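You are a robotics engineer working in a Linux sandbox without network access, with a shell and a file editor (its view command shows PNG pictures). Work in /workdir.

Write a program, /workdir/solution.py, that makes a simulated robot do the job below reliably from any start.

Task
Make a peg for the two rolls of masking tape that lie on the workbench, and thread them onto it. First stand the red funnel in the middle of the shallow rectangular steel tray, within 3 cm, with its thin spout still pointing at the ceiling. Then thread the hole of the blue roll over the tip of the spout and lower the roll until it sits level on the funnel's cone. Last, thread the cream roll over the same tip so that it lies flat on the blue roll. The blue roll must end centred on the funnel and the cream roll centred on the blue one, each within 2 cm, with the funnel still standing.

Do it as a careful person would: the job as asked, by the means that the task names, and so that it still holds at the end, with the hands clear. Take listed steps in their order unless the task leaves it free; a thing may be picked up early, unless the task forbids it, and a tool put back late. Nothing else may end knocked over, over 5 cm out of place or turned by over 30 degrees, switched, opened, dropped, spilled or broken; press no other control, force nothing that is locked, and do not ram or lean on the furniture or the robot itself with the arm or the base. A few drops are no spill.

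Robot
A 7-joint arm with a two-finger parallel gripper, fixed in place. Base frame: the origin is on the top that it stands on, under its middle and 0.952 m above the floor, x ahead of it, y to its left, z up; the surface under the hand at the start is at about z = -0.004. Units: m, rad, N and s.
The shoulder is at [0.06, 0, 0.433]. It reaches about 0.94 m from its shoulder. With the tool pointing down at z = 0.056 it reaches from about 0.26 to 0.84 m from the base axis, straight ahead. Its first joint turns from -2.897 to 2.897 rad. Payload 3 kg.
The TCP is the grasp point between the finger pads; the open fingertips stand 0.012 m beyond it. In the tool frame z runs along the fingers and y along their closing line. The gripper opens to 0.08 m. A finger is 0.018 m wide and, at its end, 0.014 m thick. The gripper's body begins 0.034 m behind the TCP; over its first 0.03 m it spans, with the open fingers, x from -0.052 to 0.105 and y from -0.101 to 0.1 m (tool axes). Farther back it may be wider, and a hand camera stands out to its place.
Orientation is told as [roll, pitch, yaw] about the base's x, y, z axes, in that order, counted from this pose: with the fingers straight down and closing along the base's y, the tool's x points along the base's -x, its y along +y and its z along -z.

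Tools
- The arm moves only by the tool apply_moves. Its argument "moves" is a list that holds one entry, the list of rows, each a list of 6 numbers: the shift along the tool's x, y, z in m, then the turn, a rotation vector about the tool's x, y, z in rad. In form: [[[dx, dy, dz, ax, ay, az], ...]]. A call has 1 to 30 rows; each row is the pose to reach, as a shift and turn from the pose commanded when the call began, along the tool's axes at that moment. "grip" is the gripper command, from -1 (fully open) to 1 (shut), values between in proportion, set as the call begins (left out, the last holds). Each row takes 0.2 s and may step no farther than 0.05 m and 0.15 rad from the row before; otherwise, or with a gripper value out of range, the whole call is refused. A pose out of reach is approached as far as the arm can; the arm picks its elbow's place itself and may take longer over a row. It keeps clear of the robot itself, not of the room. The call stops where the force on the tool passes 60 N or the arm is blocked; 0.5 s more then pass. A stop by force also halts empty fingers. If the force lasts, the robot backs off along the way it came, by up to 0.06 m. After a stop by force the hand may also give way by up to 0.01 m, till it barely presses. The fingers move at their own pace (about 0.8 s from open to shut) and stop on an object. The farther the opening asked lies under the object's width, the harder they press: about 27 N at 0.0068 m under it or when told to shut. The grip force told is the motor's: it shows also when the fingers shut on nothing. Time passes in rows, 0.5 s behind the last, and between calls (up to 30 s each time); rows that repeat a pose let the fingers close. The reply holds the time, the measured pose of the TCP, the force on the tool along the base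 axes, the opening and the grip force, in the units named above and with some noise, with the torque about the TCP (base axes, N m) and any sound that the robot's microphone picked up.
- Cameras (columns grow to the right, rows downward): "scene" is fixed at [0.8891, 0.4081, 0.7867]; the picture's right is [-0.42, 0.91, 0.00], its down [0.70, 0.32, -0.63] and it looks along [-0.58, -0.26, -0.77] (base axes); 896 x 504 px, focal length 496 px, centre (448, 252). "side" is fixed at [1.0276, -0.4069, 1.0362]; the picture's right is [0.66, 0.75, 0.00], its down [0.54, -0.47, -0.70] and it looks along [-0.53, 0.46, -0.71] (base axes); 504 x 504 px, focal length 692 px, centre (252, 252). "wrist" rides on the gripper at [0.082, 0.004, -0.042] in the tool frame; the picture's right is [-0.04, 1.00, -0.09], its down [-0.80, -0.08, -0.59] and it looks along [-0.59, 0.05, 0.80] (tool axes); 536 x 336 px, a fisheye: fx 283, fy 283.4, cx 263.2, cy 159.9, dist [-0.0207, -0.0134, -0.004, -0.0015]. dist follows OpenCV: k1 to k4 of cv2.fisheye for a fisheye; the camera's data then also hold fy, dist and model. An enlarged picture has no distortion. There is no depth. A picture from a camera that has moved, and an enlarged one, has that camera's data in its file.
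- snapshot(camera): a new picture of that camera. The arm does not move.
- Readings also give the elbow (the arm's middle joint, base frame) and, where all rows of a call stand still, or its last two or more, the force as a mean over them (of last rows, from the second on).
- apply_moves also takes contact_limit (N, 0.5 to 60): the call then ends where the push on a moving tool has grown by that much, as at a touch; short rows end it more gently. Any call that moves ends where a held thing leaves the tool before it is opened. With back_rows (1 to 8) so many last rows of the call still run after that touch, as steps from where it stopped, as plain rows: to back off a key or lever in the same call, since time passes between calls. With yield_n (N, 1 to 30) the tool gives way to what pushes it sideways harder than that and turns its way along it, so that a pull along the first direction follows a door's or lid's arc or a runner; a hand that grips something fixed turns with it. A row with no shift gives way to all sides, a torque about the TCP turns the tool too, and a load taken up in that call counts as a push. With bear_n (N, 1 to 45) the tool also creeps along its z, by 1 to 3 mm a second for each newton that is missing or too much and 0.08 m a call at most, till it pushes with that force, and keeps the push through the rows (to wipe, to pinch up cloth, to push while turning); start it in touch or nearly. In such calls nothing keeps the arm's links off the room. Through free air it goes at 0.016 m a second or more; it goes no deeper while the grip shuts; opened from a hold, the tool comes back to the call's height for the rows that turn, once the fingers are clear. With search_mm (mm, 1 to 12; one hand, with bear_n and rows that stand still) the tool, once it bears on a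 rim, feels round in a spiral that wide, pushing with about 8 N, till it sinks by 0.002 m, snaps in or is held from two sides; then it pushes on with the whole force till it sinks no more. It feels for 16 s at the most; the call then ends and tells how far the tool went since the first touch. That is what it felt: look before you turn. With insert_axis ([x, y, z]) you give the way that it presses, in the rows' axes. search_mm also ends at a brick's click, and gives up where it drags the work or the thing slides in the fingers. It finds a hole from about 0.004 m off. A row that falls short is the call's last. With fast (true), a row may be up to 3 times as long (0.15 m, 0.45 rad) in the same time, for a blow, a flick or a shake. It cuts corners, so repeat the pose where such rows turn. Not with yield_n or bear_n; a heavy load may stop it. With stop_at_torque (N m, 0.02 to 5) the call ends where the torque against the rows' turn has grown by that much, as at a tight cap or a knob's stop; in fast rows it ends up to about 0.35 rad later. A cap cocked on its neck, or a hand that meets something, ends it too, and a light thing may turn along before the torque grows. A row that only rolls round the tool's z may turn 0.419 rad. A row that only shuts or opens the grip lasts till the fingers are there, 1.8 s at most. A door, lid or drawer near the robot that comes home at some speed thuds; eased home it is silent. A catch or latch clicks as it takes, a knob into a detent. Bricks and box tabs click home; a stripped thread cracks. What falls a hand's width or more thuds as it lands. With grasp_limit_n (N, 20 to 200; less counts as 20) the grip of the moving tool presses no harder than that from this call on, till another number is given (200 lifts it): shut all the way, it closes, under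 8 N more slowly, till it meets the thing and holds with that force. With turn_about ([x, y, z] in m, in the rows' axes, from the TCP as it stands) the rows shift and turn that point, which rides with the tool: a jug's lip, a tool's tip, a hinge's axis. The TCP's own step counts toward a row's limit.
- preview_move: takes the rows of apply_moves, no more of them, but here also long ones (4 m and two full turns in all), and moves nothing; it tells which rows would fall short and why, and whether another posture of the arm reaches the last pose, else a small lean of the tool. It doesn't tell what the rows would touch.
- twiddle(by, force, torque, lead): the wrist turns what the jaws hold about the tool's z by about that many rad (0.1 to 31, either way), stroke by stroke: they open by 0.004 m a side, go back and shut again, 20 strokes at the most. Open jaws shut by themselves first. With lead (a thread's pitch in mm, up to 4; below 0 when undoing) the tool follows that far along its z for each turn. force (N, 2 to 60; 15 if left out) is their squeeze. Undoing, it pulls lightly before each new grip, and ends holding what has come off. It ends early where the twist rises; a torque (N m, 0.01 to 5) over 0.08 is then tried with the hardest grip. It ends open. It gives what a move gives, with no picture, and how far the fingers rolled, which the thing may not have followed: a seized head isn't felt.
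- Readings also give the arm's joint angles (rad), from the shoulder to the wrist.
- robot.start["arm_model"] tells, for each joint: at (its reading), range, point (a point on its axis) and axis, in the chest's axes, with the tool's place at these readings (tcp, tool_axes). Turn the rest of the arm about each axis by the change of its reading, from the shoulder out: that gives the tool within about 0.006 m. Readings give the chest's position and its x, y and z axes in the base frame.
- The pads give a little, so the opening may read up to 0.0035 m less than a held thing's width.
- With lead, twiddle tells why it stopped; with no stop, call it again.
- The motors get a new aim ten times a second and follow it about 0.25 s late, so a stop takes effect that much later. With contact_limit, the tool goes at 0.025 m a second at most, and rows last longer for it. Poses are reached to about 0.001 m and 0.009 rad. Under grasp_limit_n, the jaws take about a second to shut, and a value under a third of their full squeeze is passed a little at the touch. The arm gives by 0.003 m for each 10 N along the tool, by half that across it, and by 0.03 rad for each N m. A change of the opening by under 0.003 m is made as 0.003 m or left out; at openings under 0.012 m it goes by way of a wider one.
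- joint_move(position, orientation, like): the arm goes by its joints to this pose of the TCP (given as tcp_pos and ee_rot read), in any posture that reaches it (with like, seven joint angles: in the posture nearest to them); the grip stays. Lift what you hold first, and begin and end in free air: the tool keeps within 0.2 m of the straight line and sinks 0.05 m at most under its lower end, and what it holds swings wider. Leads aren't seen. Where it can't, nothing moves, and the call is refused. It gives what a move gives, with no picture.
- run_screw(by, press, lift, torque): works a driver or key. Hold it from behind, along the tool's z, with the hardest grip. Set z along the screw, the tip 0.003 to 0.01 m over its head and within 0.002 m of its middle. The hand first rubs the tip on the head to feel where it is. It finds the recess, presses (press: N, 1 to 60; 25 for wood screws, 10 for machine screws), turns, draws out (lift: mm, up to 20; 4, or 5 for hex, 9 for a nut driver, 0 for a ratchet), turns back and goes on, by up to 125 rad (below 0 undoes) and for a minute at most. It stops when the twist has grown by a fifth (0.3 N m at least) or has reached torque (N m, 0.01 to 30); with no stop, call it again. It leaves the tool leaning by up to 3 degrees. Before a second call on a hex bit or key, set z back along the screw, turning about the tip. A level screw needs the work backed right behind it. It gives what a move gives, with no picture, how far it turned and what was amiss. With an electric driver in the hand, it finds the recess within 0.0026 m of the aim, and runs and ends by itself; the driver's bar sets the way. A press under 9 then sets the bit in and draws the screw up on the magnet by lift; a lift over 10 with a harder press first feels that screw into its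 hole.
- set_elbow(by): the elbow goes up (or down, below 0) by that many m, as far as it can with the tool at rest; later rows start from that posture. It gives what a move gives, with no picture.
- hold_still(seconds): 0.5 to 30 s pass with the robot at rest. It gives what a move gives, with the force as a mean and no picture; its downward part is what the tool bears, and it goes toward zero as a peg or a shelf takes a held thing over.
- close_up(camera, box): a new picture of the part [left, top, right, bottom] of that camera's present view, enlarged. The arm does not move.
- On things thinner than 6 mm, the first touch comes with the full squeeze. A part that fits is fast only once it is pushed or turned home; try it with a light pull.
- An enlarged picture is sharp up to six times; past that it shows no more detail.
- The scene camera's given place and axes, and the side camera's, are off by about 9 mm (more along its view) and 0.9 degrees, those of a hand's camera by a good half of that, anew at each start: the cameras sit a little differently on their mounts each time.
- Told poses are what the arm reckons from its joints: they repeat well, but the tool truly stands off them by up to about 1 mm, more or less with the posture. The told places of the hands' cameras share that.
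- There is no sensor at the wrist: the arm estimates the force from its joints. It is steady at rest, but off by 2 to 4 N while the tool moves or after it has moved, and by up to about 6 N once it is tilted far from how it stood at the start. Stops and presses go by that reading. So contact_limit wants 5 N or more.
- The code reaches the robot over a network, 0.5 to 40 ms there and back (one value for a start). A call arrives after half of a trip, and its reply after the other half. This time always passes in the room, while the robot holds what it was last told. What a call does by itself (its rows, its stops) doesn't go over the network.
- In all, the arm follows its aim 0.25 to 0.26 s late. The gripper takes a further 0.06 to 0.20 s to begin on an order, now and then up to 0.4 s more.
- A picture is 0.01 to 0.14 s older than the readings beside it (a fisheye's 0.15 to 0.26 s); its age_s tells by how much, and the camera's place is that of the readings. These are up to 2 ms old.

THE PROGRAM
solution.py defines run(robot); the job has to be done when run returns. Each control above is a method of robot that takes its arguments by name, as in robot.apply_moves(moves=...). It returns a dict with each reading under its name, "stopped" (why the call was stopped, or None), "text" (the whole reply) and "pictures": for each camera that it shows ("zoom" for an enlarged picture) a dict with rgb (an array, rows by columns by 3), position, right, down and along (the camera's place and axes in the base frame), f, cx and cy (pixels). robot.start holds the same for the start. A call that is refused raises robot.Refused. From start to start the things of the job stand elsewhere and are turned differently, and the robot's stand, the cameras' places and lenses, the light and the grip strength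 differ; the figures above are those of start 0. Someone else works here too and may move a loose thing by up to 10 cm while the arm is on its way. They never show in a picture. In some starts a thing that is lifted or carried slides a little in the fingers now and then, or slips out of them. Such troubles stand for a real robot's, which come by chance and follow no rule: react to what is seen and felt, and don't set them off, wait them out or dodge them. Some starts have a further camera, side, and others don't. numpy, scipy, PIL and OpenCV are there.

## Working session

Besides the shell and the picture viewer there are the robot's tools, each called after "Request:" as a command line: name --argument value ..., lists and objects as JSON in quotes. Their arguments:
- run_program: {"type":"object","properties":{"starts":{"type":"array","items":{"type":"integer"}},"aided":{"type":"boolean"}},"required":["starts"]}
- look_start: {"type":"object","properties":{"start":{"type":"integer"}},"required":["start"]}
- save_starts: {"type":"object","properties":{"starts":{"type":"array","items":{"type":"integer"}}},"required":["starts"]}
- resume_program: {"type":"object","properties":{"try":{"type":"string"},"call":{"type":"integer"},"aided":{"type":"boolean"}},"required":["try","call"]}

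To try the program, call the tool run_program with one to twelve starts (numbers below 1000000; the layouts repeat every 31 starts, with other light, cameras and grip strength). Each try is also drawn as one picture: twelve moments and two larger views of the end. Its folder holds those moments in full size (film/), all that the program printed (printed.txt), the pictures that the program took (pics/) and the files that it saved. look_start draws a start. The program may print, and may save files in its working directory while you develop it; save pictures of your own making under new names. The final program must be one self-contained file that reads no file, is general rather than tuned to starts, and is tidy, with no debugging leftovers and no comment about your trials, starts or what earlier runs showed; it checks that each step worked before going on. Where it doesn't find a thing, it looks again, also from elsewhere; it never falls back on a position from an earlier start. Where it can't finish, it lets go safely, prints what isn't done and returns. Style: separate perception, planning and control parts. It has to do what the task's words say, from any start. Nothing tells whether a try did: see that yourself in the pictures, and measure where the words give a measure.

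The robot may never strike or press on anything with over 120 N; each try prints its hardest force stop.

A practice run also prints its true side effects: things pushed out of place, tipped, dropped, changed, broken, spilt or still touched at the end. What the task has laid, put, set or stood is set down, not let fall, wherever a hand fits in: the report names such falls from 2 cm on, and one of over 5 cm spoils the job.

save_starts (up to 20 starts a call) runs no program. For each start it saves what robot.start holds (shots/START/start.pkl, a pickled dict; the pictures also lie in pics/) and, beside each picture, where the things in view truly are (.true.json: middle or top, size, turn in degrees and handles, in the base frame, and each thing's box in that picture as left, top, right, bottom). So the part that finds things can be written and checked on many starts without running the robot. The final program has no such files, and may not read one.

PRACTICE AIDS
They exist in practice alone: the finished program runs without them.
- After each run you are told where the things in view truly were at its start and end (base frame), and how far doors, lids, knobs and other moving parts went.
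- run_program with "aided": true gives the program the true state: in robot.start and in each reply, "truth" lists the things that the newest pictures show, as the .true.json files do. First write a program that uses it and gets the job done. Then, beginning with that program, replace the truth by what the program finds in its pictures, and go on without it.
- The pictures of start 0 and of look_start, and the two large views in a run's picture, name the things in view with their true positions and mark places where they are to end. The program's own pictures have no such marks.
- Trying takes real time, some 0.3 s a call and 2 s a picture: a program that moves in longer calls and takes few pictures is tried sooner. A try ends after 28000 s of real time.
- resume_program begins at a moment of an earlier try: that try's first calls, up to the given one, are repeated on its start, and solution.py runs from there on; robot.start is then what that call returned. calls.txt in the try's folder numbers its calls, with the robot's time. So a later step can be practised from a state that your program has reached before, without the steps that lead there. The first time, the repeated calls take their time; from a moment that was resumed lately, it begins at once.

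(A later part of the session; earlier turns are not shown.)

```bash
cd /workdir && cat dev/src/40_control* dev/src/50_job*
```

```text
# ======================================================================================
# Control
# ======================================================================================

class Setback(Exception):
    """A step did not go as planned."""


class DeadEnd(Setback):
    """No way was found to do a step."""


class Arm:
    ROW_TIME, MOST_ROWS = 0.2, 28
    TURN_SPEED = 0.5

    def __init__(self, robot):
        self.robot, self.reading, self.trail = robot, robot.start, []

    pose = property(lambda self: tool_pose(self.reading))
    joints = property(lambda self: np.array(self.reading["joint angles"]))
    opening = property(lambda self: self.reading["grip_width"])

    def _call(self, control, **arguments):
        try:
            return getattr(self.robot, control)(**arguments)
        except self.robot.Refused as refusal:
            raise Setback(str(refusal)) from refusal

    def _moves(self, poses):
        relative = np.linalg.inv(self.pose) @ np.array(poses)
        rotvecs = turn_between(np.eye(3), relative[:, :3, :3])
        return [np.hstack([relative[:, :3, 3], rotvecs]).tolist()]

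    def _steps(self, poses, speed):
        """Poses one row apart along the straight lines through the given ones."""
        poses = [self.pose, *poses]
        gaps = np.array([pose_gap(*pair) for pair in zip(poses, poses[1:])])
        times = np.r_[0, np.cumsum((gaps / (speed, self.TURN_SPEED)).max(axis=1) + 1e-9)]
        ticks = np.linspace(0, times[-1], int(times[-1] / self.ROW_TIME) + 2)[1:]
        places = np.minimum(np.interp(ticks, times, np.arange(len(poses))), len(poses) - 1 - 1e-9)
        return [between(poses[int(at)], poses[int(at) + 1], at % 1) for at in places]

    def can_follow(self, poses):
        reply = self._call("preview_move", moves=self._moves(poses))
        return "would fall short" not in reply["text"]

    def follow(self, poses, speed=0.2):
        """Go through tool poses and come to rest at the last."""
        steps = self._steps(poses, speed)
        for first in range(0, len(steps), self.MOST_ROWS):
            part = steps[first:first + self.MOST_ROWS]
            self.reading = self._call("apply_moves", moves=self._moves(part + part[-1:] * 2))
            distance, angle = pose_gap(self.pose, part[-1])
            reached = np.argmin([sum(pose_gap(self.pose, step)) for step in part])
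            self.trail += part[:reached + 1]
            if self.reading["stopped"] or distance > 0.008 or angle > 0.04:
                raise Setback(self.reading["stopped"] or "the arm fell short")

    def feel_toward(self, pose, speed, near):
        """Go slowly to a pose, or till something is touched. Gives the distance that is left.

        The force is only an estimate, so a touch that is not near the pose is tried once more.
        """
        for limit in (5, 9):
            steps = self._steps([pose], max(speed, pose_gap(self.pose, pose)[0] / 5))
            self.reading = self._call("apply_moves", moves=self._moves(steps), contact_limit=limit)
            left = pose_gap(self.pose, pose)[0]
            if left < near:
                break
        return left

    def jump(self, pose, joints):
        """Go by the joints from one high pose to another."""
        angles = Rotation.from_matrix(pose[:3, :3] @ TOOL_DOWN).as_euler("xyz")
        self.reading = self._call("joint_move", position=pose[:3, 3].tolist(),
                                  orientation=angles.tolist(), like=joints.tolist())
        if self.reading["stopped"]:
            raise Setback(self.reading["stopped"])
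        self.follow([pose])

    def set_opening(self, opening, aside=0.0):
        """Open or shut the fingers, while the tool may give way along their closing line."""
        grip = float(np.clip(1 - 2 * opening / FULL_OPENING, -1, 1))
        rows = [[0.0, float(aside), 0.0, 0.0, 0.0, 0.0]] * (4 if aside else 1)
        self.reading = self._call("apply_moves", moves=[rows], grip=grip)

    def _picture(self, camera):
        return self._call("snapshot", camera=camera)["pictures"][camera]

    def hand_view(self, mount):
        """A picture is older than its told place, so it is taken once the hand is at rest."""
        for _ in range(4):
            before = self.pose
            self.reading = self._call("hold_still", seconds=0.5)
            if np.less(pose_gap(before, self.pose), (0.0006, 0.002)).all():
                break
        return View(self._picture("wrist"), self.pose, self.opening, mount)

    def room_views(self):
        cameras = [name for name in self.robot.start["pictures"] if name != "wrist"]
        return [View(self._picture(camera)) for camera in cameras]


# ======================================================================================
# Control: looking about
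# ======================================================================================

class Scout:
    """Takes the hand's camera round and keeps the world up to date."""

    STEEP = ((0.1, 0.48), (-0.1, 0.55))         # lookouts: how far aside and how high the camera is
    SLANTING = ((0.24, 0.45), (-0.24, 0.45))

    def __init__(self, arm, world, planner):
        self.arm, self.world, self.planner = arm, world, planner

    def rise(self):
        if self.arm.pose[2, 3] > TRAVEL_HEIGHT - 0.04:
            return
        way, joints = self.planner.way_up(self.arm.pose, self.arm.joints, 0.12)
        try:
            self.arm.follow(way)
        except Setback:
            if self.arm.reading["stopped"]:
                raise
            self.arm.jump(way[-1], joints)      # a joint has come to its end

    def survey(self):
        """Find the things, and map what else stands about."""
        stations = []
        for places in (self._sightings(NAMES, 1), self._all_round()):
            stations += [station for place in places
                         for station in self._look_at(place, self.STEEP, parallax=True)]
            if self.world.calibrate(stations):
                return
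        raise Setback("the things are not to be seen")

    def map_anew(self):
        """Forget what else stands about, and map it again."""
        self.world.clutter = Clutter(self.world.bench)
        for place in self.world.first_places.values():
            for station in self._look_at(place, self.STEEP, parallax=True):
                self.world.map_clutter(station)

    def inspect(self, place):
        """Look at a place, and update all things that were near it."""
        views = [station[0] for station in self._look_at(place, self.SLANTING)]
        for name in ("cream", "blue", "funnel", "tray"):
            thing = self.world.things.get(name)
            if thing and np.linalg.norm((thing.position - place)[:2]) < 0.2:
                self.world.find_anyhow(name, views)

    def search(self, name):
        """Look for a thing where it was, where the room's cameras suggest, and all round."""
        last = [self.world.things[name].position] if name in self.world.things else []
        for place in itertools.chain(last, self._sightings([name], 3), self._all_round()):
            stations = self._look_at(place, self.STEEP, parallax=not last)
            found = self.world.find_anyhow(name, [station[0] for station in stations])
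            for station in stations if not last else ():
                self.world.map_clutter(station)
            if found:
                return

    def _sightings(self, names, count):
        self.rise()
        plan_views = [PlanView(view, self.world.bench) for view in self.arm.room_views()]
        for name in names:
            for guess in spot_in_all(name, plan_views, 0.09)[:count]:
                yield guess.position

    def _all_round(self):
        headings = sorted(np.arange(-3, 4) * 0.65, key=lambda to: abs(to - self.arm.joints[0]))
        for heading, radius in itertools.product(headings, (0.35, 0.72)):
            yield SHOULDER * (1, 1, 0) + radius * level(heading)

    def _look_at(self, place, lookouts, parallax=False):
        """Views of a place from the lookouts, each as a list of views a little apart."""
        self.rise()
        if self.arm.opening < FULL_OPENING - 0.005:
            self.arm.set_opening(FULL_OPENING)
        stations = []
        lookouts = [self.planner.lookout(place * (1, 1, 0), *lookout) for lookout in lookouts]
        for pose, joints in sorted(filter(None, lookouts),
                                   key=lambda lookout: np.abs(lookout[1] - self.arm.joints).max()):
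            try:
                self.arm.jump(pose, joints)
                station = [self.arm.hand_view(self.world.mount)]
                for direction in station[0].axes.T[:2] if parallax else ():
                    self.arm.follow([shifted(pose, 0.035 * direction)])
                    station.append(self.arm.hand_view(self.world.mount))
                stations.append(station)
            except Setback as setback:
                print(f"a lookout was left out: {setback}")
        return stations


# ======================================================================================
# Control: handling
# ======================================================================================

class Handler:
    """Picks things up, carries them and sets them down, with a look at every stage."""

    def __init__(self, arm, world, planner, scout):
        self.arm, self.world, self.planner, self.scout = arm, world, planner, scout
        self.held, self.grip, self.taken_at = None, None, None
        self.fallen = set()     # things that left the fingers before they were set down

    def put_in_place(self, name):
        thing, things = self.world.things[name], self.world.things
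        if name == "blue" and is_threaded(thing, things["funnel"]):
            return self._press_level(thing)
        if is_loaded_in_tray(thing, self.world):
            return self._recentre(thing)
        plan = self.planner.transfer(thing, placing_grips(thing), goals_of(name, things))
        if plan is None:
            return self.put_aside(name)
        self._pick_up(thing, plan.grip, plan.joints, lift_shifts(thing, things["funnel"]))
        for _ in range(3):
            self._carry(goals_of(name, things))
            target = self._aim()
            if np.linalg.norm((target - self.arm.pose)[:2, 3]) < 0.02:
                return self._set_down(target)
        raise Setback("it cannot be brought over its place")

    def put_aside(self, name):
        """Stand a thing on a bare place of the bench."""
        thing = self.world.things[name]
        for place in itertools.islice(free_places(name, self.world), 4):
            plan = self.planner.transfer(thing, fetching_grips(thing), level_goals(place))
            if plan is not None:
                shifts = lift_shifts(thing, self.world.things["funnel"])
                self._pick_up(thing, plan.grip, plan.joints, shifts)
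                self._carry(level_goals(place))
                target = levelled(self._look_at_load()[0], place) @ self.grip
                return self._land(target)
        raise DeadEnd("there is no clear way to take it")

    def let_go(self):
        """After a setback, put back what is in the fingers, by the way that it came."""
        if self.held is None:
            return
        way_back = [pose for pose in self.arm.trail[::-1] if (pose - self.taken_at)[2, 3] > 0.025]
        try:
            self._check_hold()
            self.arm.follow([self.arm.pose] + way_back, speed=0.1)
            landing = shifted(self.taken_at, -0.002 * UP)
        except Setback:
            landing = shifted(self.arm.pose, (self.taken_at - self.arm.pose)[2, 3] * UP)
        if self._holds():
            self.planner.failed_grips.append(self.taken_at)
            self.arm.feel_toward(landing, speed=0.015, near=0.02)
        else:
            self.fallen.add(self.held)
        self._release()

    def _press_level(self, roll):
        """Press down the high side of a roll that leans on the cone."""
        touch, joints = self._best_grip(roll, levelling_touches(roll))
        seen, pose = self._approach(roll, touch, joints, 0.0)
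        seat = goals_of(roll.name, self.world.things)[0, :3, 3]
        seated = levelled(seen, seat - 0.001 * UP) @ touch
        self.arm.feel_toward(shifted(pose, 0.004 * UP), speed=0.025, near=0.004)
        self.arm.feel_toward(pose_of(seated[:3, 3], pose[:3, :3]), speed=0.005, near=0.002)
        self.arm.follow([shifted(self.arm.pose, 0.03 * UP)], speed=0.04)
        self.fallen.discard(roll.name)

    def _recentre(self, funnel):
        """Move the funnel to the middle of the tray, together with the rolls on it."""
        self._pick_up(funnel, *self._best_grip(funnel, placing_grips(funnel)), [0.01 * UP])
        shift = (self.world.things["tray"].position - funnel.centre) * (1, 1, 0)
        self.arm.follow([shifted(self.arm.pose, shift)], speed=0.03)
        self._land(shifted(self.taken_at, shift))
        for roll in self.world.covering(funnel):
            self.world.note(roll.at(shifted(roll.pose, shift)))

    def _best_grip(self, thing, grips):
        grips, joints, _ = self.planner.best_grips(thing, grips)
        if not len(grips):
            raise DeadEnd("there is no clear way to it")
        return grips[0], joints[0]

    def _approach(self, thing, grip, joints, opening):
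        """Bring the fingers over a grip. Gives the thing as last seen, and the pose of the grip."""
        pose, over = thing.pose @ grip, 0.055 * approach_direction(thing)
        self.planner.failed_grips.append(pose)
        way, joints = self.planner.way_up(shifted(pose, over), joints, 0.07)
        self.scout.rise()
        self.arm.jump(way[-1], joints)
        self.arm.follow(way[:1])
        seen = self._look_again(thing)
        self.arm.set_opening(opening)
        self.arm.follow([shifted(pose, seen.position - thing.position + over)], speed=0.08)
        seen = self._look_again(thing)
        return seen, shifted(pose, seen.position - thing.position)

    def _pick_up(self, thing, grip, joints, shifts):
        seen, pose = self._approach(thing, grip, joints, thing.grip_width + GRIP_PLAY)
        above = self.arm.pose
        if self.arm.feel_toward(pose, speed=0.025, near=0.002) > 0.005:
            self.arm.follow([above], speed=0.05)
            raise Setback("the fingers did not get down to it")
        self.planner.failed_grips.pop()
        self.held, self.taken_at, self.arm.trail = thing.name, self.arm.pose, []
        self.grip = closed_grip(thing, np.linalg.inv(seen.pose) @ self.taken_at)
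        self.arm.set_opening(0.0)
        self._check_hold()
        self.arm.follow([shifted(self.taken_at, shift) for shift in shifts], speed=0.06)

    def _look_again(self, thing):
        seen = self.world.confirm(thing.name, [self.arm.hand_view(self.world.mount)])
        if seen is None or np.linalg.norm(seen.position - thing.position) > 0.015:
            raise Setback("it is no longer where it was")
        return seen

    def _holds(self):
        return abs(self.arm.opening - self.world.things[self.held].grip_width) < 0.009

    def _check_hold(self):
        if not self._holds():
            raise Setback("it is not in the fingers")

    def _look_at_load(self):
        """See how the held thing sits in the fingers now."""
        view = self.arm.hand_view(self.world.mount)
        self._check_hold()
        thing = self.world.follow_held(self.held, self.grip, view)
        if thing is None:
            raise Setback("it cannot be made out in the fingers")
        self.grip = np.linalg.inv(thing.pose) @ view.tool
        return thing, view

    def _carry(self, goals):
        earlier = self.grip
        thing, view = self._look_at_load()
        if pose_gap(earlier, self.grip)[0] > 0.03:
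            raise Setback("it has slid nearly out of the fingers")
        plan = self.planner.carry_on(thing, view.tool, self.arm.joints, goals)
        if plan is None or not self.arm.can_follow([*plan.path, plan.end]):
            raise Setback("there is no clear way to carry it")
        self.arm.follow(plan.path, speed=0.12)

    def _aim(self):
        """Look at the load and at what lies under it. Gives the tool's pose for setting it down."""
        thing, view = self._look_at_load()
        if not self.world.confirm(BASES[thing.name], [view]):
            raise Setback(f"the {BASES[thing.name]} is not where it was")
        place = goals_of(thing.name, self.world.things)[0, :3, 3]
        target = levelled(thing, place + thing.position - thing.centre) @ self.grip
        return dipped(target, place, thing.hole) if thing.name == "blue" else target

    def _set_down(self, target):
        height = self.arm.pose[2, 3] - target[2, 3]
        self.arm.follow([shifted(target, max(height, 0.035) * UP)], speed=0.06)
        if self.arm.feel_toward(shifted(target, 0.035 * UP), speed=0.025, near=0.004) > 0.004:
            raise Setback("it met something on its way down")
        self._land(self._aim())

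    def _land(self, target):
        """Set the load down at a tool pose that lies just under the present one."""
        if np.linalg.norm((target - self.arm.pose)[:2, 3]) > 0.025:
            raise Setback("it is not over its place")
        self.arm.follow([shifted(target, 0.01 * UP)], speed=0.03)
        if self.arm.feel_toward(shifted(target, -0.002 * UP), speed=0.005, near=0.008) > 0.009:
            raise Setback("it does not go down to its place")
        self._check_hold()
        self.fallen.discard(self.held)
        self._release()

    def _release(self):
        thing = self.world.things[self.held]
        self.world.things[self.held] = thing.at(self.arm.pose @ np.linalg.inv(self.grip))
        if isinstance(thing, Funnel):
            self.arm.set_opening(thing.grip_width + 0.03)
        else:       # the finger in the hole keeps its place
            outward = np.sign(self.grip[:3, 3] @ self.grip[:3, 1])
            self.arm.set_opening(thing.grip_width + 0.009, 0.005 * outward)
        self.held = None
        self.arm.follow([shifted(self.arm.pose, 0.03 * UP)], speed=0.04)


# ======================================================================================
# The job
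# ======================================================================================

class Job:
    MOST_TURNS, MOST_DEAD_ENDS = 14, 2
    WORDS = {"funnel": "standing the funnel in the middle of the tray",
             "blue": "seating the blue roll on the funnel",
             "cream": "laying the cream roll on the blue one"}

    def __init__(self, robot):
        self.arm, self.world = Arm(robot), World()
        camera = np.linalg.inv(self.arm.pose) @ View(robot.start["pictures"]["wrist"]).told
        self.planner = Planner(self.world, np.array(robot.start["arm_model"]["range"]), camera)
        self.scout = Scout(self.arm, self.world, self.planner)
        self.handler = Handler(self.arm, self.world, self.planner, self.scout)
        self.dead_ends = 0

    def work(self):
        self.scout.survey()
        for _ in range(self.MOST_TURNS):
            for name in ("cream", "blue", "funnel", "tray"):
                if name in self.world.lost:
                    self.scout.search(name)
            undone = self.undone()
            if not undone or self.world.lost & {undone[0], BASES[undone[0]]}:
                return
            self._take_turn(undone[0])

    def undone(self):
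        """The steps from the first one on that the latest looks do not show to be done."""
        def done(name):
            return (not self.world.lost & {name, BASES[name]} and name not in self.handler.fallen
                    and is_in_place(name, self.world.things))
        return list(itertools.dropwhile(done, STEPS))

    def _take_turn(self, step):
        """Do a step or clear the way for it, then look at what has come of that."""
        name = next(iter(in_the_way(step, self.world)), step)
        try:
            if name == step:
                self.handler.put_in_place(name)
            else:
                self.handler.put_aside(name)
        except Setback as setback:
            print(f"{name}: {setback}")
            self.handler.let_go()
            if isinstance(setback, DeadEnd):
                self.dead_ends += 1
                if self.dead_ends > self.MOST_DEAD_ENDS:
                    raise
                self.scout.map_anew()
        thing, tray = self.world.things[name], self.world.things["tray"]
        self.scout.inspect(thing.position)
        if off_centre(thing, tray) > 0.19:
            self.scout.inspect(tray.position)


def run(robot):
    job = Job(robot)
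    try:
        job.work()
    except Setback as setback:
        print(f"Stopped: {setback}")
    if job.world.lost:
        print("Not found:", ", ".join(sorted(job.world.lost)))
    undone = [job.WORDS[name] for name in job.undone()]
    print("Not done: " + "; ".join(undone) if undone else "Done: both rolls are on the funnel.")
```

```bash
cd /workdir && cat dev/src/00_head.py dev/src/10_geometry.py dev/src/21_things.py dev/src/24_clutter.py
```

```text
"""Stand the funnel in the steel tray and thread two rolls of tape onto its spout.

The parts, in order: the robot's geometry, perception, planning, control and the job.
Lengths are in metres, angles in radians and places in the base frame.
"""
import itertools
from dataclasses import dataclass

import cv2
import numpy as np
from scipy import ndimage
from scipy.spatial import KDTree
from scipy.spatial.transform import Rotation

# ======================================================================================
# Geometry
# ======================================================================================

UP = np.array([0.0, 0.0, 1.0])
TOOL_DOWN = np.diag([-1.0, 1.0, -1.0])
SHOULDER = np.array([0.06, 0.0, 0.433])
LINKS = np.array([SHOULDER, (0, 0, 0), (0, 0, 0.316), (0.0825, 0, 0), (-0.0825, 0, 0.384),
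                  (0, 0, 0), (-0.088, 0, 0), (0, 0, 0.207)])
FULL_OPENING = 0.08
WORK_RADIUS = 1.08
PLATE = (np.array([-0.02, 0.04, 0.087]), np.array([0.171, 0.171, 0.014]))     # middle, half size
COLUMNS = (((0.0, 0.0), 0.11, 0.08),             # middle, radius, top: the foot under the plate,
           ((-0.155, 0.17), 0.045, 2.0),         # the post on it,
           (SHOULDER[:2], 0.07, 0.5))            # and the arm's trunk


def unit(v):
    return v / np.maximum(np.linalg.norm(v, axis=-1, keepdims=True), 1e-12)


def wrap(angle):
    return (angle + np.pi) % (2 * np.pi) - np.pi


def level(angle):
    """Horizontal unit vectors at the given headings."""
    return np.stack([np.cos(angle), np.sin(angle), np.zeros_like(angle)], axis=-1)


def heading_of(v):
    return np.arctan2(v[..., 1], v[..., 0])


def turn(rotvec):
    rotvec = np.asarray(rotvec, float)
    return Rotation.from_rotvec(rotvec.reshape(-1, 3)).as_matrix().reshape(rotvec.shape + (3,))


def turn_between(first, second):
    """The rotation vector, in base axes, that takes one set of axes to another."""
    matrix = second @ np.swapaxes(first, -1, -2)
    return Rotation.from_matrix(matrix.reshape(-1, 3, 3)).as_rotvec().reshape(matrix.shape[:-1])


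def pose_of(position, axes):
    pose = np.eye(4)
    pose[:3, :3], pose[:3, 3] = axes, position
    return pose


def shifted(pose, shift):
    return pose_of(pose[:3, 3] + shift, pose[:3, :3])


def turned(pose, rotvec, about):
    return pose_of(about, turn(rotvec)) @ shifted(pose, -about)


def placed(pose, points):
    """Points given in the frame of a pose (or of many poses), told in the outer frame."""
    return points @ np.swapaxes(pose[..., :3, :3], -1, -2) + pose[..., None, :3, 3]


def tool_axes(heading, lean):
    """The fingers lean toward a heading, with the hand's camera on the upper side."""
    x = level(heading) * np.cos(lean) + UP * np.sin(lean)
    z = level(heading) * np.sin(lean) - UP * np.cos(lean)
    return np.column_stack([x, np.cross(z, x), z])


def tool_pose(reading):
    axes = Rotation.from_euler("xyz", reading["ee_rot"]).as_matrix() @ TOOL_DOWN
    return pose_of(reading["tcp_pos"], axes)


def pose_gap(first, second):
    """Distance and angle between two poses."""
    return (np.linalg.norm(second[:3, 3] - first[:3, 3]),
            np.linalg.norm(turn_between(first[:3, :3], second[:3, :3])))


def between(first, second, share):
    rotvec = turn_between(first[:3, :3], second[:3, :3])
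    return pose_of(first[:3, 3] + share * (second[:3, 3] - first[:3, 3]),
                   turn(share * rotvec) @ first[:3, :3])


def box_distance(points, middle, half):
    outside = np.abs(points - middle) - half
    return np.linalg.norm(np.maximum(outside, 0), axis=-1) + np.minimum(outside.max(axis=-1), 0)


def column_distance(points, middle, radius, top):
    aside = np.hypot(points[..., 0] - middle[0], points[..., 1] - middle[1]) - radius
    above = points[..., 2] - top
    return np.where((aside > 0) & (above > 0), np.hypot(aside, above), np.maximum(aside, above))


def stand_distance(points):
    """Distance from the robot's stand and trunk."""
    return np.minimum.reduce([box_distance(points, *PLATE)]
                             + [column_distance(points, *column) for column in COLUMNS])


def hand_boxes(opening):
    """Fingers and palm as boxes (middle, half size) in the tool frame."""
    boxes = [((0, 0, -0.073), (0.018, 0.102, 0.039))]
    for side in (-1, 1):
        boxes += [((0, side * (opening / 2 + 0.007), 0.003), (0.009, 0.007, 0.009)),
                  ((0, side * (opening / 2 + 0.017), -0.020), (0.0105, 0.009, 0.014))]
    return np.array(boxes)


def arm_frames(joints):
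    """The frames of the seven joints and of the tool, for an array of postures."""
    frame = np.broadcast_to(np.eye(4), joints.shape[:-1] + (4, 4))
    frames = []
    for index, link in enumerate(LINKS):
        step = np.broadcast_to(pose_of(link, np.eye(3)), frame.shape).copy()
        if index < 7:
            a, b = (2, 0) if index % 2 else (0, 1)
            cos, sin = np.cos(joints[..., index]), np.sin(joints[..., index])
            step[..., a, a], step[..., a, b], step[..., b, a], step[..., b, b] = cos, -sin, sin, cos
        frame = frame @ step
        frames.append(frame)
    return np.stack(frames, axis=-3)


def reach_for(joints, poses, limits, steps):
    """Postures moved toward tool poses by least joint motion, and by how much they miss."""
    for step in range(steps + 1):
        frames = arm_frames(joints)
        tool = frames[..., 7, :, :]
        error = np.concatenate([poses[..., :3, 3] - tool[..., :3, 3],
                                turn_between(tool[..., :3, :3], poses[..., :3, :3])], axis=-1)
        if step == steps:
            return joints, np.linalg.norm(error, axis=-1)
        axes = np.where(np.arange(7)[:, None] % 2, frames[..., :7, :3, 1], frames[..., :7, :3, 2])
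        levers = tool[..., None, :3, 3] - frames[..., :7, :3, 3]
        columns = np.concatenate([np.cross(axes, levers), axes], axis=-1)
        normal = np.swapaxes(columns, -1, -2) @ columns + 1e-4 * np.eye(6)
        change = (columns @ np.linalg.solve(normal, error[..., None]))[..., 0]
        change /= np.maximum(np.abs(change).max(axis=-1, keepdims=True) / 0.3, 1)
        joints = np.clip(joints + change, *limits.T)


# ======================================================================================
# Perception: the shapes of the things
# ======================================================================================

BLUE_CUE, RED_CUE, LIGHT_CUE = np.array([(-1, 0, 1), (1, -1, 0), (0.5, 0.5, 0)])
SPOKES = level(np.linspace(0, 2 * np.pi, 72, endpoint=False))


def edge_rows(points, tangents, outward, cue, keep=True):
    """One row for each point of an edge across which a colour cue drops going outward."""
    columns = np.broadcast_arrays(points, tangents, outward, cue, np.reshape(keep, (-1, 1)))
    return np.stack(columns, axis=1)


def circle_rows(radius, height, outward, cue, keep=True):
    points = radius * SPOKES + height * UP
    return edge_rows(points, np.cross(UP, SPOKES), outward * SPOKES, cue, keep)


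class Thing:
    """A rigid thing: its frame lies in the middle of its foot, z along its own upright.

    Each kind tells, in that frame, its edges as seen from an eye and some points of its face;
    also which colours it may have, and its signed distance from points in the base frame.
    """

    NOMINAL = np.zeros(0)
    RIDGE = False       # whether the edges are bright lines rather than steps
    TAB = 0.0           # how far a tab stands out from the rim

    def __init__(self, name, pose, scale=1.0):
        self.name, self.pose, self.size = name, pose, self.NOMINAL * scale

    position = property(lambda self: self.pose[:3, 3])
    axis = property(lambda self: self.pose[:3, 2])
    heading = property(lambda self: heading_of(self.pose[:3, 0]))
    tilt = property(lambda self: np.arccos(np.clip(self.pose[2, 2], -1, 1)))
    radius = property(lambda self: self.size[0])
    height = property(lambda self: self.size[-1])

    @property
    def centre(self):
        """The middle of the foot, with some regard to the tab."""
        return self.position + self.TAB / 4 * self.pose[:3, 0]

    def at(self, pose):
        """The same thing at another pose."""
        return type(self)(self.name, pose, self.size / self.NOMINAL)

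    def local(self, points):
        return (points - self.position) @ self.pose[:3, :3]


class Roll(Thing):
    NOMINAL = np.array([0.0584, 0.0396, 0.026])     # outer radius, hole's radius, height
    CORE = 1.08                                     # card core's outer radius over the hole's

    hole = property(lambda self: self.size[1])
    grip_width = property(lambda self: self.radius - self.hole)

    def edges(self, eye, size):
        radius, hole, height = size
        facing = SPOKES @ eye - radius
        cue = BLUE_CUE if self.name == "blue" else LIGHT_CUE
        rows = [circle_rows(radius, height, 1, cue, facing < 0),
                circle_rows(radius, 0.0, 1, cue, facing > 0),
                circle_rows(hole, height, -1, LIGHT_CUE)]
        if self.name == "blue":
            rows.append(circle_rows(hole * self.CORE, height, -1, cue))
        return np.concatenate(rows)

    def face(self):
        return (self.radius - 0.42 * self.grip_width) * SPOKES[::3] + self.height * UP

    def has_colour(self, rgb):
        if self.name == "blue":
            return blueness(rgb) > 0.12
        return (np.abs(blueness(rgb) + 0.07) < 0.15) & (redness(rgb) < 0.12) & (rgb[..., 1] > 60)

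    def distance(self, points):
        local = self.local(points)
        section = np.stack([np.hypot(local[..., 0], local[..., 1]), local[..., 2]], axis=-1)
        half = np.array([self.grip_width, self.height]) / 2
        return box_distance(section, half + (self.hole, 0), half)


class Funnel(Thing):
    """Mouth down and spout up; its x points to the tab on its rim."""

    NOMINAL = np.array([0.060, 0.130])              # rim's radius, height
    PROFILE = np.array([(1.0, 0.0), (0.999, 0.047), (0.15, 0.576), (0.104, 1.0)])
    TAB = 0.021

    grip_width = property(lambda self: 2 * self.radius_at(0.8 * self.height))

    def radius_at(self, height):
        radii, heights = (self.PROFILE * self.size).T
        return np.interp(height, heights, radii)

    def seat(self, hole):
        """The height at which a ring rests on the cone."""
        radii, heights = (self.PROFILE * self.size)[::-1].T
        return np.interp(hole, radii, heights)

    def edges(self, eye, size):
        profile = self.PROFILE * size
        rows, facing = [], [np.full(len(SPOKES), eye[2] < 0)]
        for (r0, z0), (r1, z1) in zip(profile, profile[1:]):
            taper = (r0 - r1) / (z1 - z0)
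            bound = r0 - taper * (eye[2] - z0)
            facing.append(SPOKES @ eye > bound)
            cosine = bound / max(np.hypot(*eye[:2]), 1e-6)
            for side in (-1, 1) if z0 > 0 else ():
                spoke = level(heading_of(eye) + side * np.arccos(np.clip(cosine, -1, 1)))
                line = np.linspace(r0 * spoke + z0 * UP, r1 * spoke + z1 * UP, 12)
                rows.append(edge_rows(line[1:-1], unit(line[-1] - line[0]),
                                      unit(spoke + taper * UP), RED_CUE, abs(cosine) < 0.97))
        facing.append(np.full(len(SPOKES), eye[2] > size[1]))
        for (radius, height), below, above in zip(profile, facing, facing[1:]):
            rows.append(circle_rows(radius, height, 1, RED_CUE, below != above))
        rows[-1] = rows[-1][::3]
        return np.concatenate(rows)

    def face(self):
        heights = self.height * np.linspace(0.1, 0.9, 24)[:, None]
        return 0.8 * self.radius_at(heights) * level(2.4 * np.arange(24)) + heights * UP

    def has_colour(self, rgb):
        return redness(rgb) > 0.14

    def distance(self, points):
        local = self.local(points)
        section = np.stack([np.hypot(local[..., 0], local[..., 1]), local[..., 2]], axis=-1)
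        corners = np.vstack([(0, 0), self.PROFILE, (0, 1)]) * self.size
        nearest = np.inf
        for start, run in zip(corners, np.diff(corners, axis=0)):
            share = np.clip((section - start) @ run / (run @ run), 0, 1)
            gap = np.linalg.norm(section - start - share[..., None] * run, axis=-1)
            nearest = np.minimum(nearest, gap)
        inside = ((section[..., 0] < self.radius_at(local[..., 2]))
                  & (local[..., 2] > 0) & (local[..., 2] < self.height))
        return np.where(inside, -nearest, nearest)


class Tray(Thing):
    """Its x runs along its length."""

    NOMINAL = np.array([0.103, 0.0715, 0.018])      # the rim's half length, half width, height
    RIDGE = True
    FLOOR = 0.004

    def surrounds(self, point):
        return bool(np.all(np.abs(self.local(point)[:2]) < self.size[:2]))

    def edges(self, eye, size):
        rows = []
        for outward in level(np.arange(4) * np.pi / 2):
            along = np.cross(UP, outward)
            points = (outward + np.linspace(-0.8, 0.8, 20)[:, None] * along + 0.92 * UP) * size
            rows.append(edge_rows(points, along, outward, LIGHT_CUE))
        return np.concatenate(rows)

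    def face(self):
        return (0.8 * SPOKES[::3] + 0.2 * UP) * self.size

    def has_colour(self, rgb):
        return np.ones(rgb.shape[:-1], bool)        # steel mirrors any colour

    def distance(self, points):
        local = self.local(points)
        body = box_distance(local, 0.0, self.size + (0.002, 0.002, 0))
        basin = box_distance(local, (self.FLOOR + self.height) * UP, self.size - (0.002, 0.002, 0))
        return np.maximum(body, -basin)


def levelled(thing, place):
    """The thing's pose when it is put upright at a place with the least turn."""
    swing = unit(np.cross(thing.axis, UP)) * thing.tilt
    return pose_of(place, turn(swing) @ thing.pose[:3, :3])


def off_centre(thing, other):
    return np.linalg.norm((thing.centre - other.position)[:2])


# ======================================================================================
# Perception: what else stands on the bench
# ======================================================================================

def raised_points(views, bench):
    """Points that stand above the bench, from the parallax between views a little apart."""
    first, others = views[0], views[1:]
    rows, columns = first.rgb.shape[:2]

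    def full(coarse):
        return cv2.resize(coarse.astype(np.float32), (columns, rows))

    def detail(view):
        light = np.log(view.rgb + 25)
        return blur(light, 0.7) - blur(light, 2.5)

    def energy(image):
        return cv2.blur(cv2.transform(image * image, np.ones((1, 3))), (7, 7))

    grid = np.meshgrid(*((np.arange(n // 4) + 0.5) * n / (n // 4) - 0.5 for n in (columns, rows)))
    pixels = np.stack(grid, axis=-1)
    rays = first.rays(pixels)
    usable = ndimage.binary_erosion(first.colours(first.position + rays)[1], iterations=2)
    own, theirs = detail(first), [detail(view) for view in others]
    own_energy = energy(own) + 2e-4
    nearness = np.arange(0.3, 6.5, 0.1)
    costs = np.zeros((len(nearness), len(others)) + usable.shape, np.float32)
    for n, k in np.ndindex(costs.shape[:2]):
        there = others[k].project(first.position + rays / nearness[n])[0]
        warped = cv2.remap(theirs[k], full(there), None, cv2.INTER_LINEAR)
        cost = sample(energy(own - warped) / (own_energy + energy(warped)), pixels)
        costs[n, k] = np.where(sample(usable.astype(np.float32), there / 4) > 0.5, cost, np.nan)
    costs = costs.mean(axis=1)
    heights = first.position[2] - bench + rays[..., 2] / nearness[:, None, None]
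    low_unseen = (np.isnan(costs) & (heights < 0.02)).any(axis=0)
    costs = np.nan_to_num(costs, nan=1.0)
    best, least = costs.argmin(axis=0), costs.min(axis=0)
    rivals = (heights < 0.012) | (np.abs(np.arange(len(nearness))[:, None, None] - best) > 3)
    sure = (usable & ~low_unseen & (least < 0.2) & (sample(own_energy, pixels) > 1.2e-3)
            & (np.where(rivals, costs, 1).min(axis=0) > 2 * least + 0.08))
    below, above = (np.take_along_axis(costs, np.clip(best + k, 0, len(costs) - 1)[None], 0)[0]
                    for k in (-1, 1))
    finer = nearness[best] + 0.05 * (below - above) / np.maximum(below + above - 2 * least, 1e-6)
    return first.position + rays[sure] / finer[sure, None]


class Clutter:
    """A map of the distance from whatever stands on the bench besides the things of the job."""

    CELL, REACH, TALLEST = 0.01, 1.3, 0.3
    UNSEEN_DISTANCE = 0.075     # space that no view has shown counts as this near to something

    def __init__(self, bench):
        self.corner = np.array([-self.REACH, -self.REACH, bench])
        self.points, self.views, self._field = np.zeros((0, 3)), [], None

    def add(self, views):
        points = raised_points(views, self.corner[2])
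        keep = (stand_distance(points) > 0.025) & (np.abs(points).max(axis=1) < self.REACH - 0.02)
        keep &= box_distance(points[:, :2], PLATE[0][:2], PLATE[1][:2]) > 0.015
        keep &= points[:, 2] < self.corner[2] + self.TALLEST
        self.points, self._field = np.vstack([self.points, points[keep]]), None
        self.views.append(views[0])

    def leave_out(self, thing):
        """Drop the points that lie on a known thing or over it."""
        under = self.points * (1, 1, 0) + thing.position[2] * UP
        keep = (thing.distance(self.points) > 0.025) & (thing.distance(under) > 0.01)
        if not keep.all():
            self.points, self._field = self.points[keep], None

    def distance(self, points):
        if self._field is None:
            self._field = self._build()
        cells = np.moveaxis((points - self.corner) / self.CELL, -1, 0)
        return ndimage.map_coordinates(self._field, cells, order=1, mode="nearest")

    def _build(self):
        count = round(2 * self.REACH / self.CELL)
        company = KDTree(self.points).query_ball_point(self.points, 0.018, return_length=True)
        points = self.points[company >= 4] - self.corner
        tops = np.full((count, count), -1.0)
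        np.maximum.at(tops, tuple(np.round(points[:, :2] / self.CELL).astype(int).T), points[:, 2])
        seen = self._seen_heights(count)
        tops[tops > np.maximum(seen - 0.02, 0.07)] = self.TALLEST
        # Anything tall is taken to be at least as wide as a bottle below its neck.
        disc = np.hypot(*np.mgrid[-2:3, -2:3]) < 2.3
        body = ndimage.maximum_filter(np.where(tops > 0.14, tops - 0.06, -1), footprint=disc)
        tops = np.maximum(tops, np.where(ndimage.maximum_filter(tops, 7) < body + 0.08, body, -1))
        tops[0, 0] = 0
        heights = np.arange(0, self.TALLEST + 0.16, self.CELL)
        field = ndimage.distance_transform_edt(heights > tops[..., None] + 0.005) * self.CELL
        unseen = (seen[..., None] < 0.08) & (heights < self.TALLEST)
        return np.minimum(field, np.where(unseen, self.UNSEEN_DISTANCE, 1))

    def _seen_heights(self, count):
        """For each cell, the height up to which some view has shown it."""
        ticks, heights = (np.arange(count // 4) * 4 + 1.5) * self.CELL, np.arange(0.04, 0.33, 0.04)
        points = np.stack(np.meshgrid(ticks, ticks, heights, indexing="ij"), axis=-1) + self.corner
        shown = np.zeros(points.shape[:-1], bool)
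        for view in self.views:
            shown |= view.colours(points)[1]
        return np.kron((shown * heights).max(axis=-1), np.ones((4, 4)))
```

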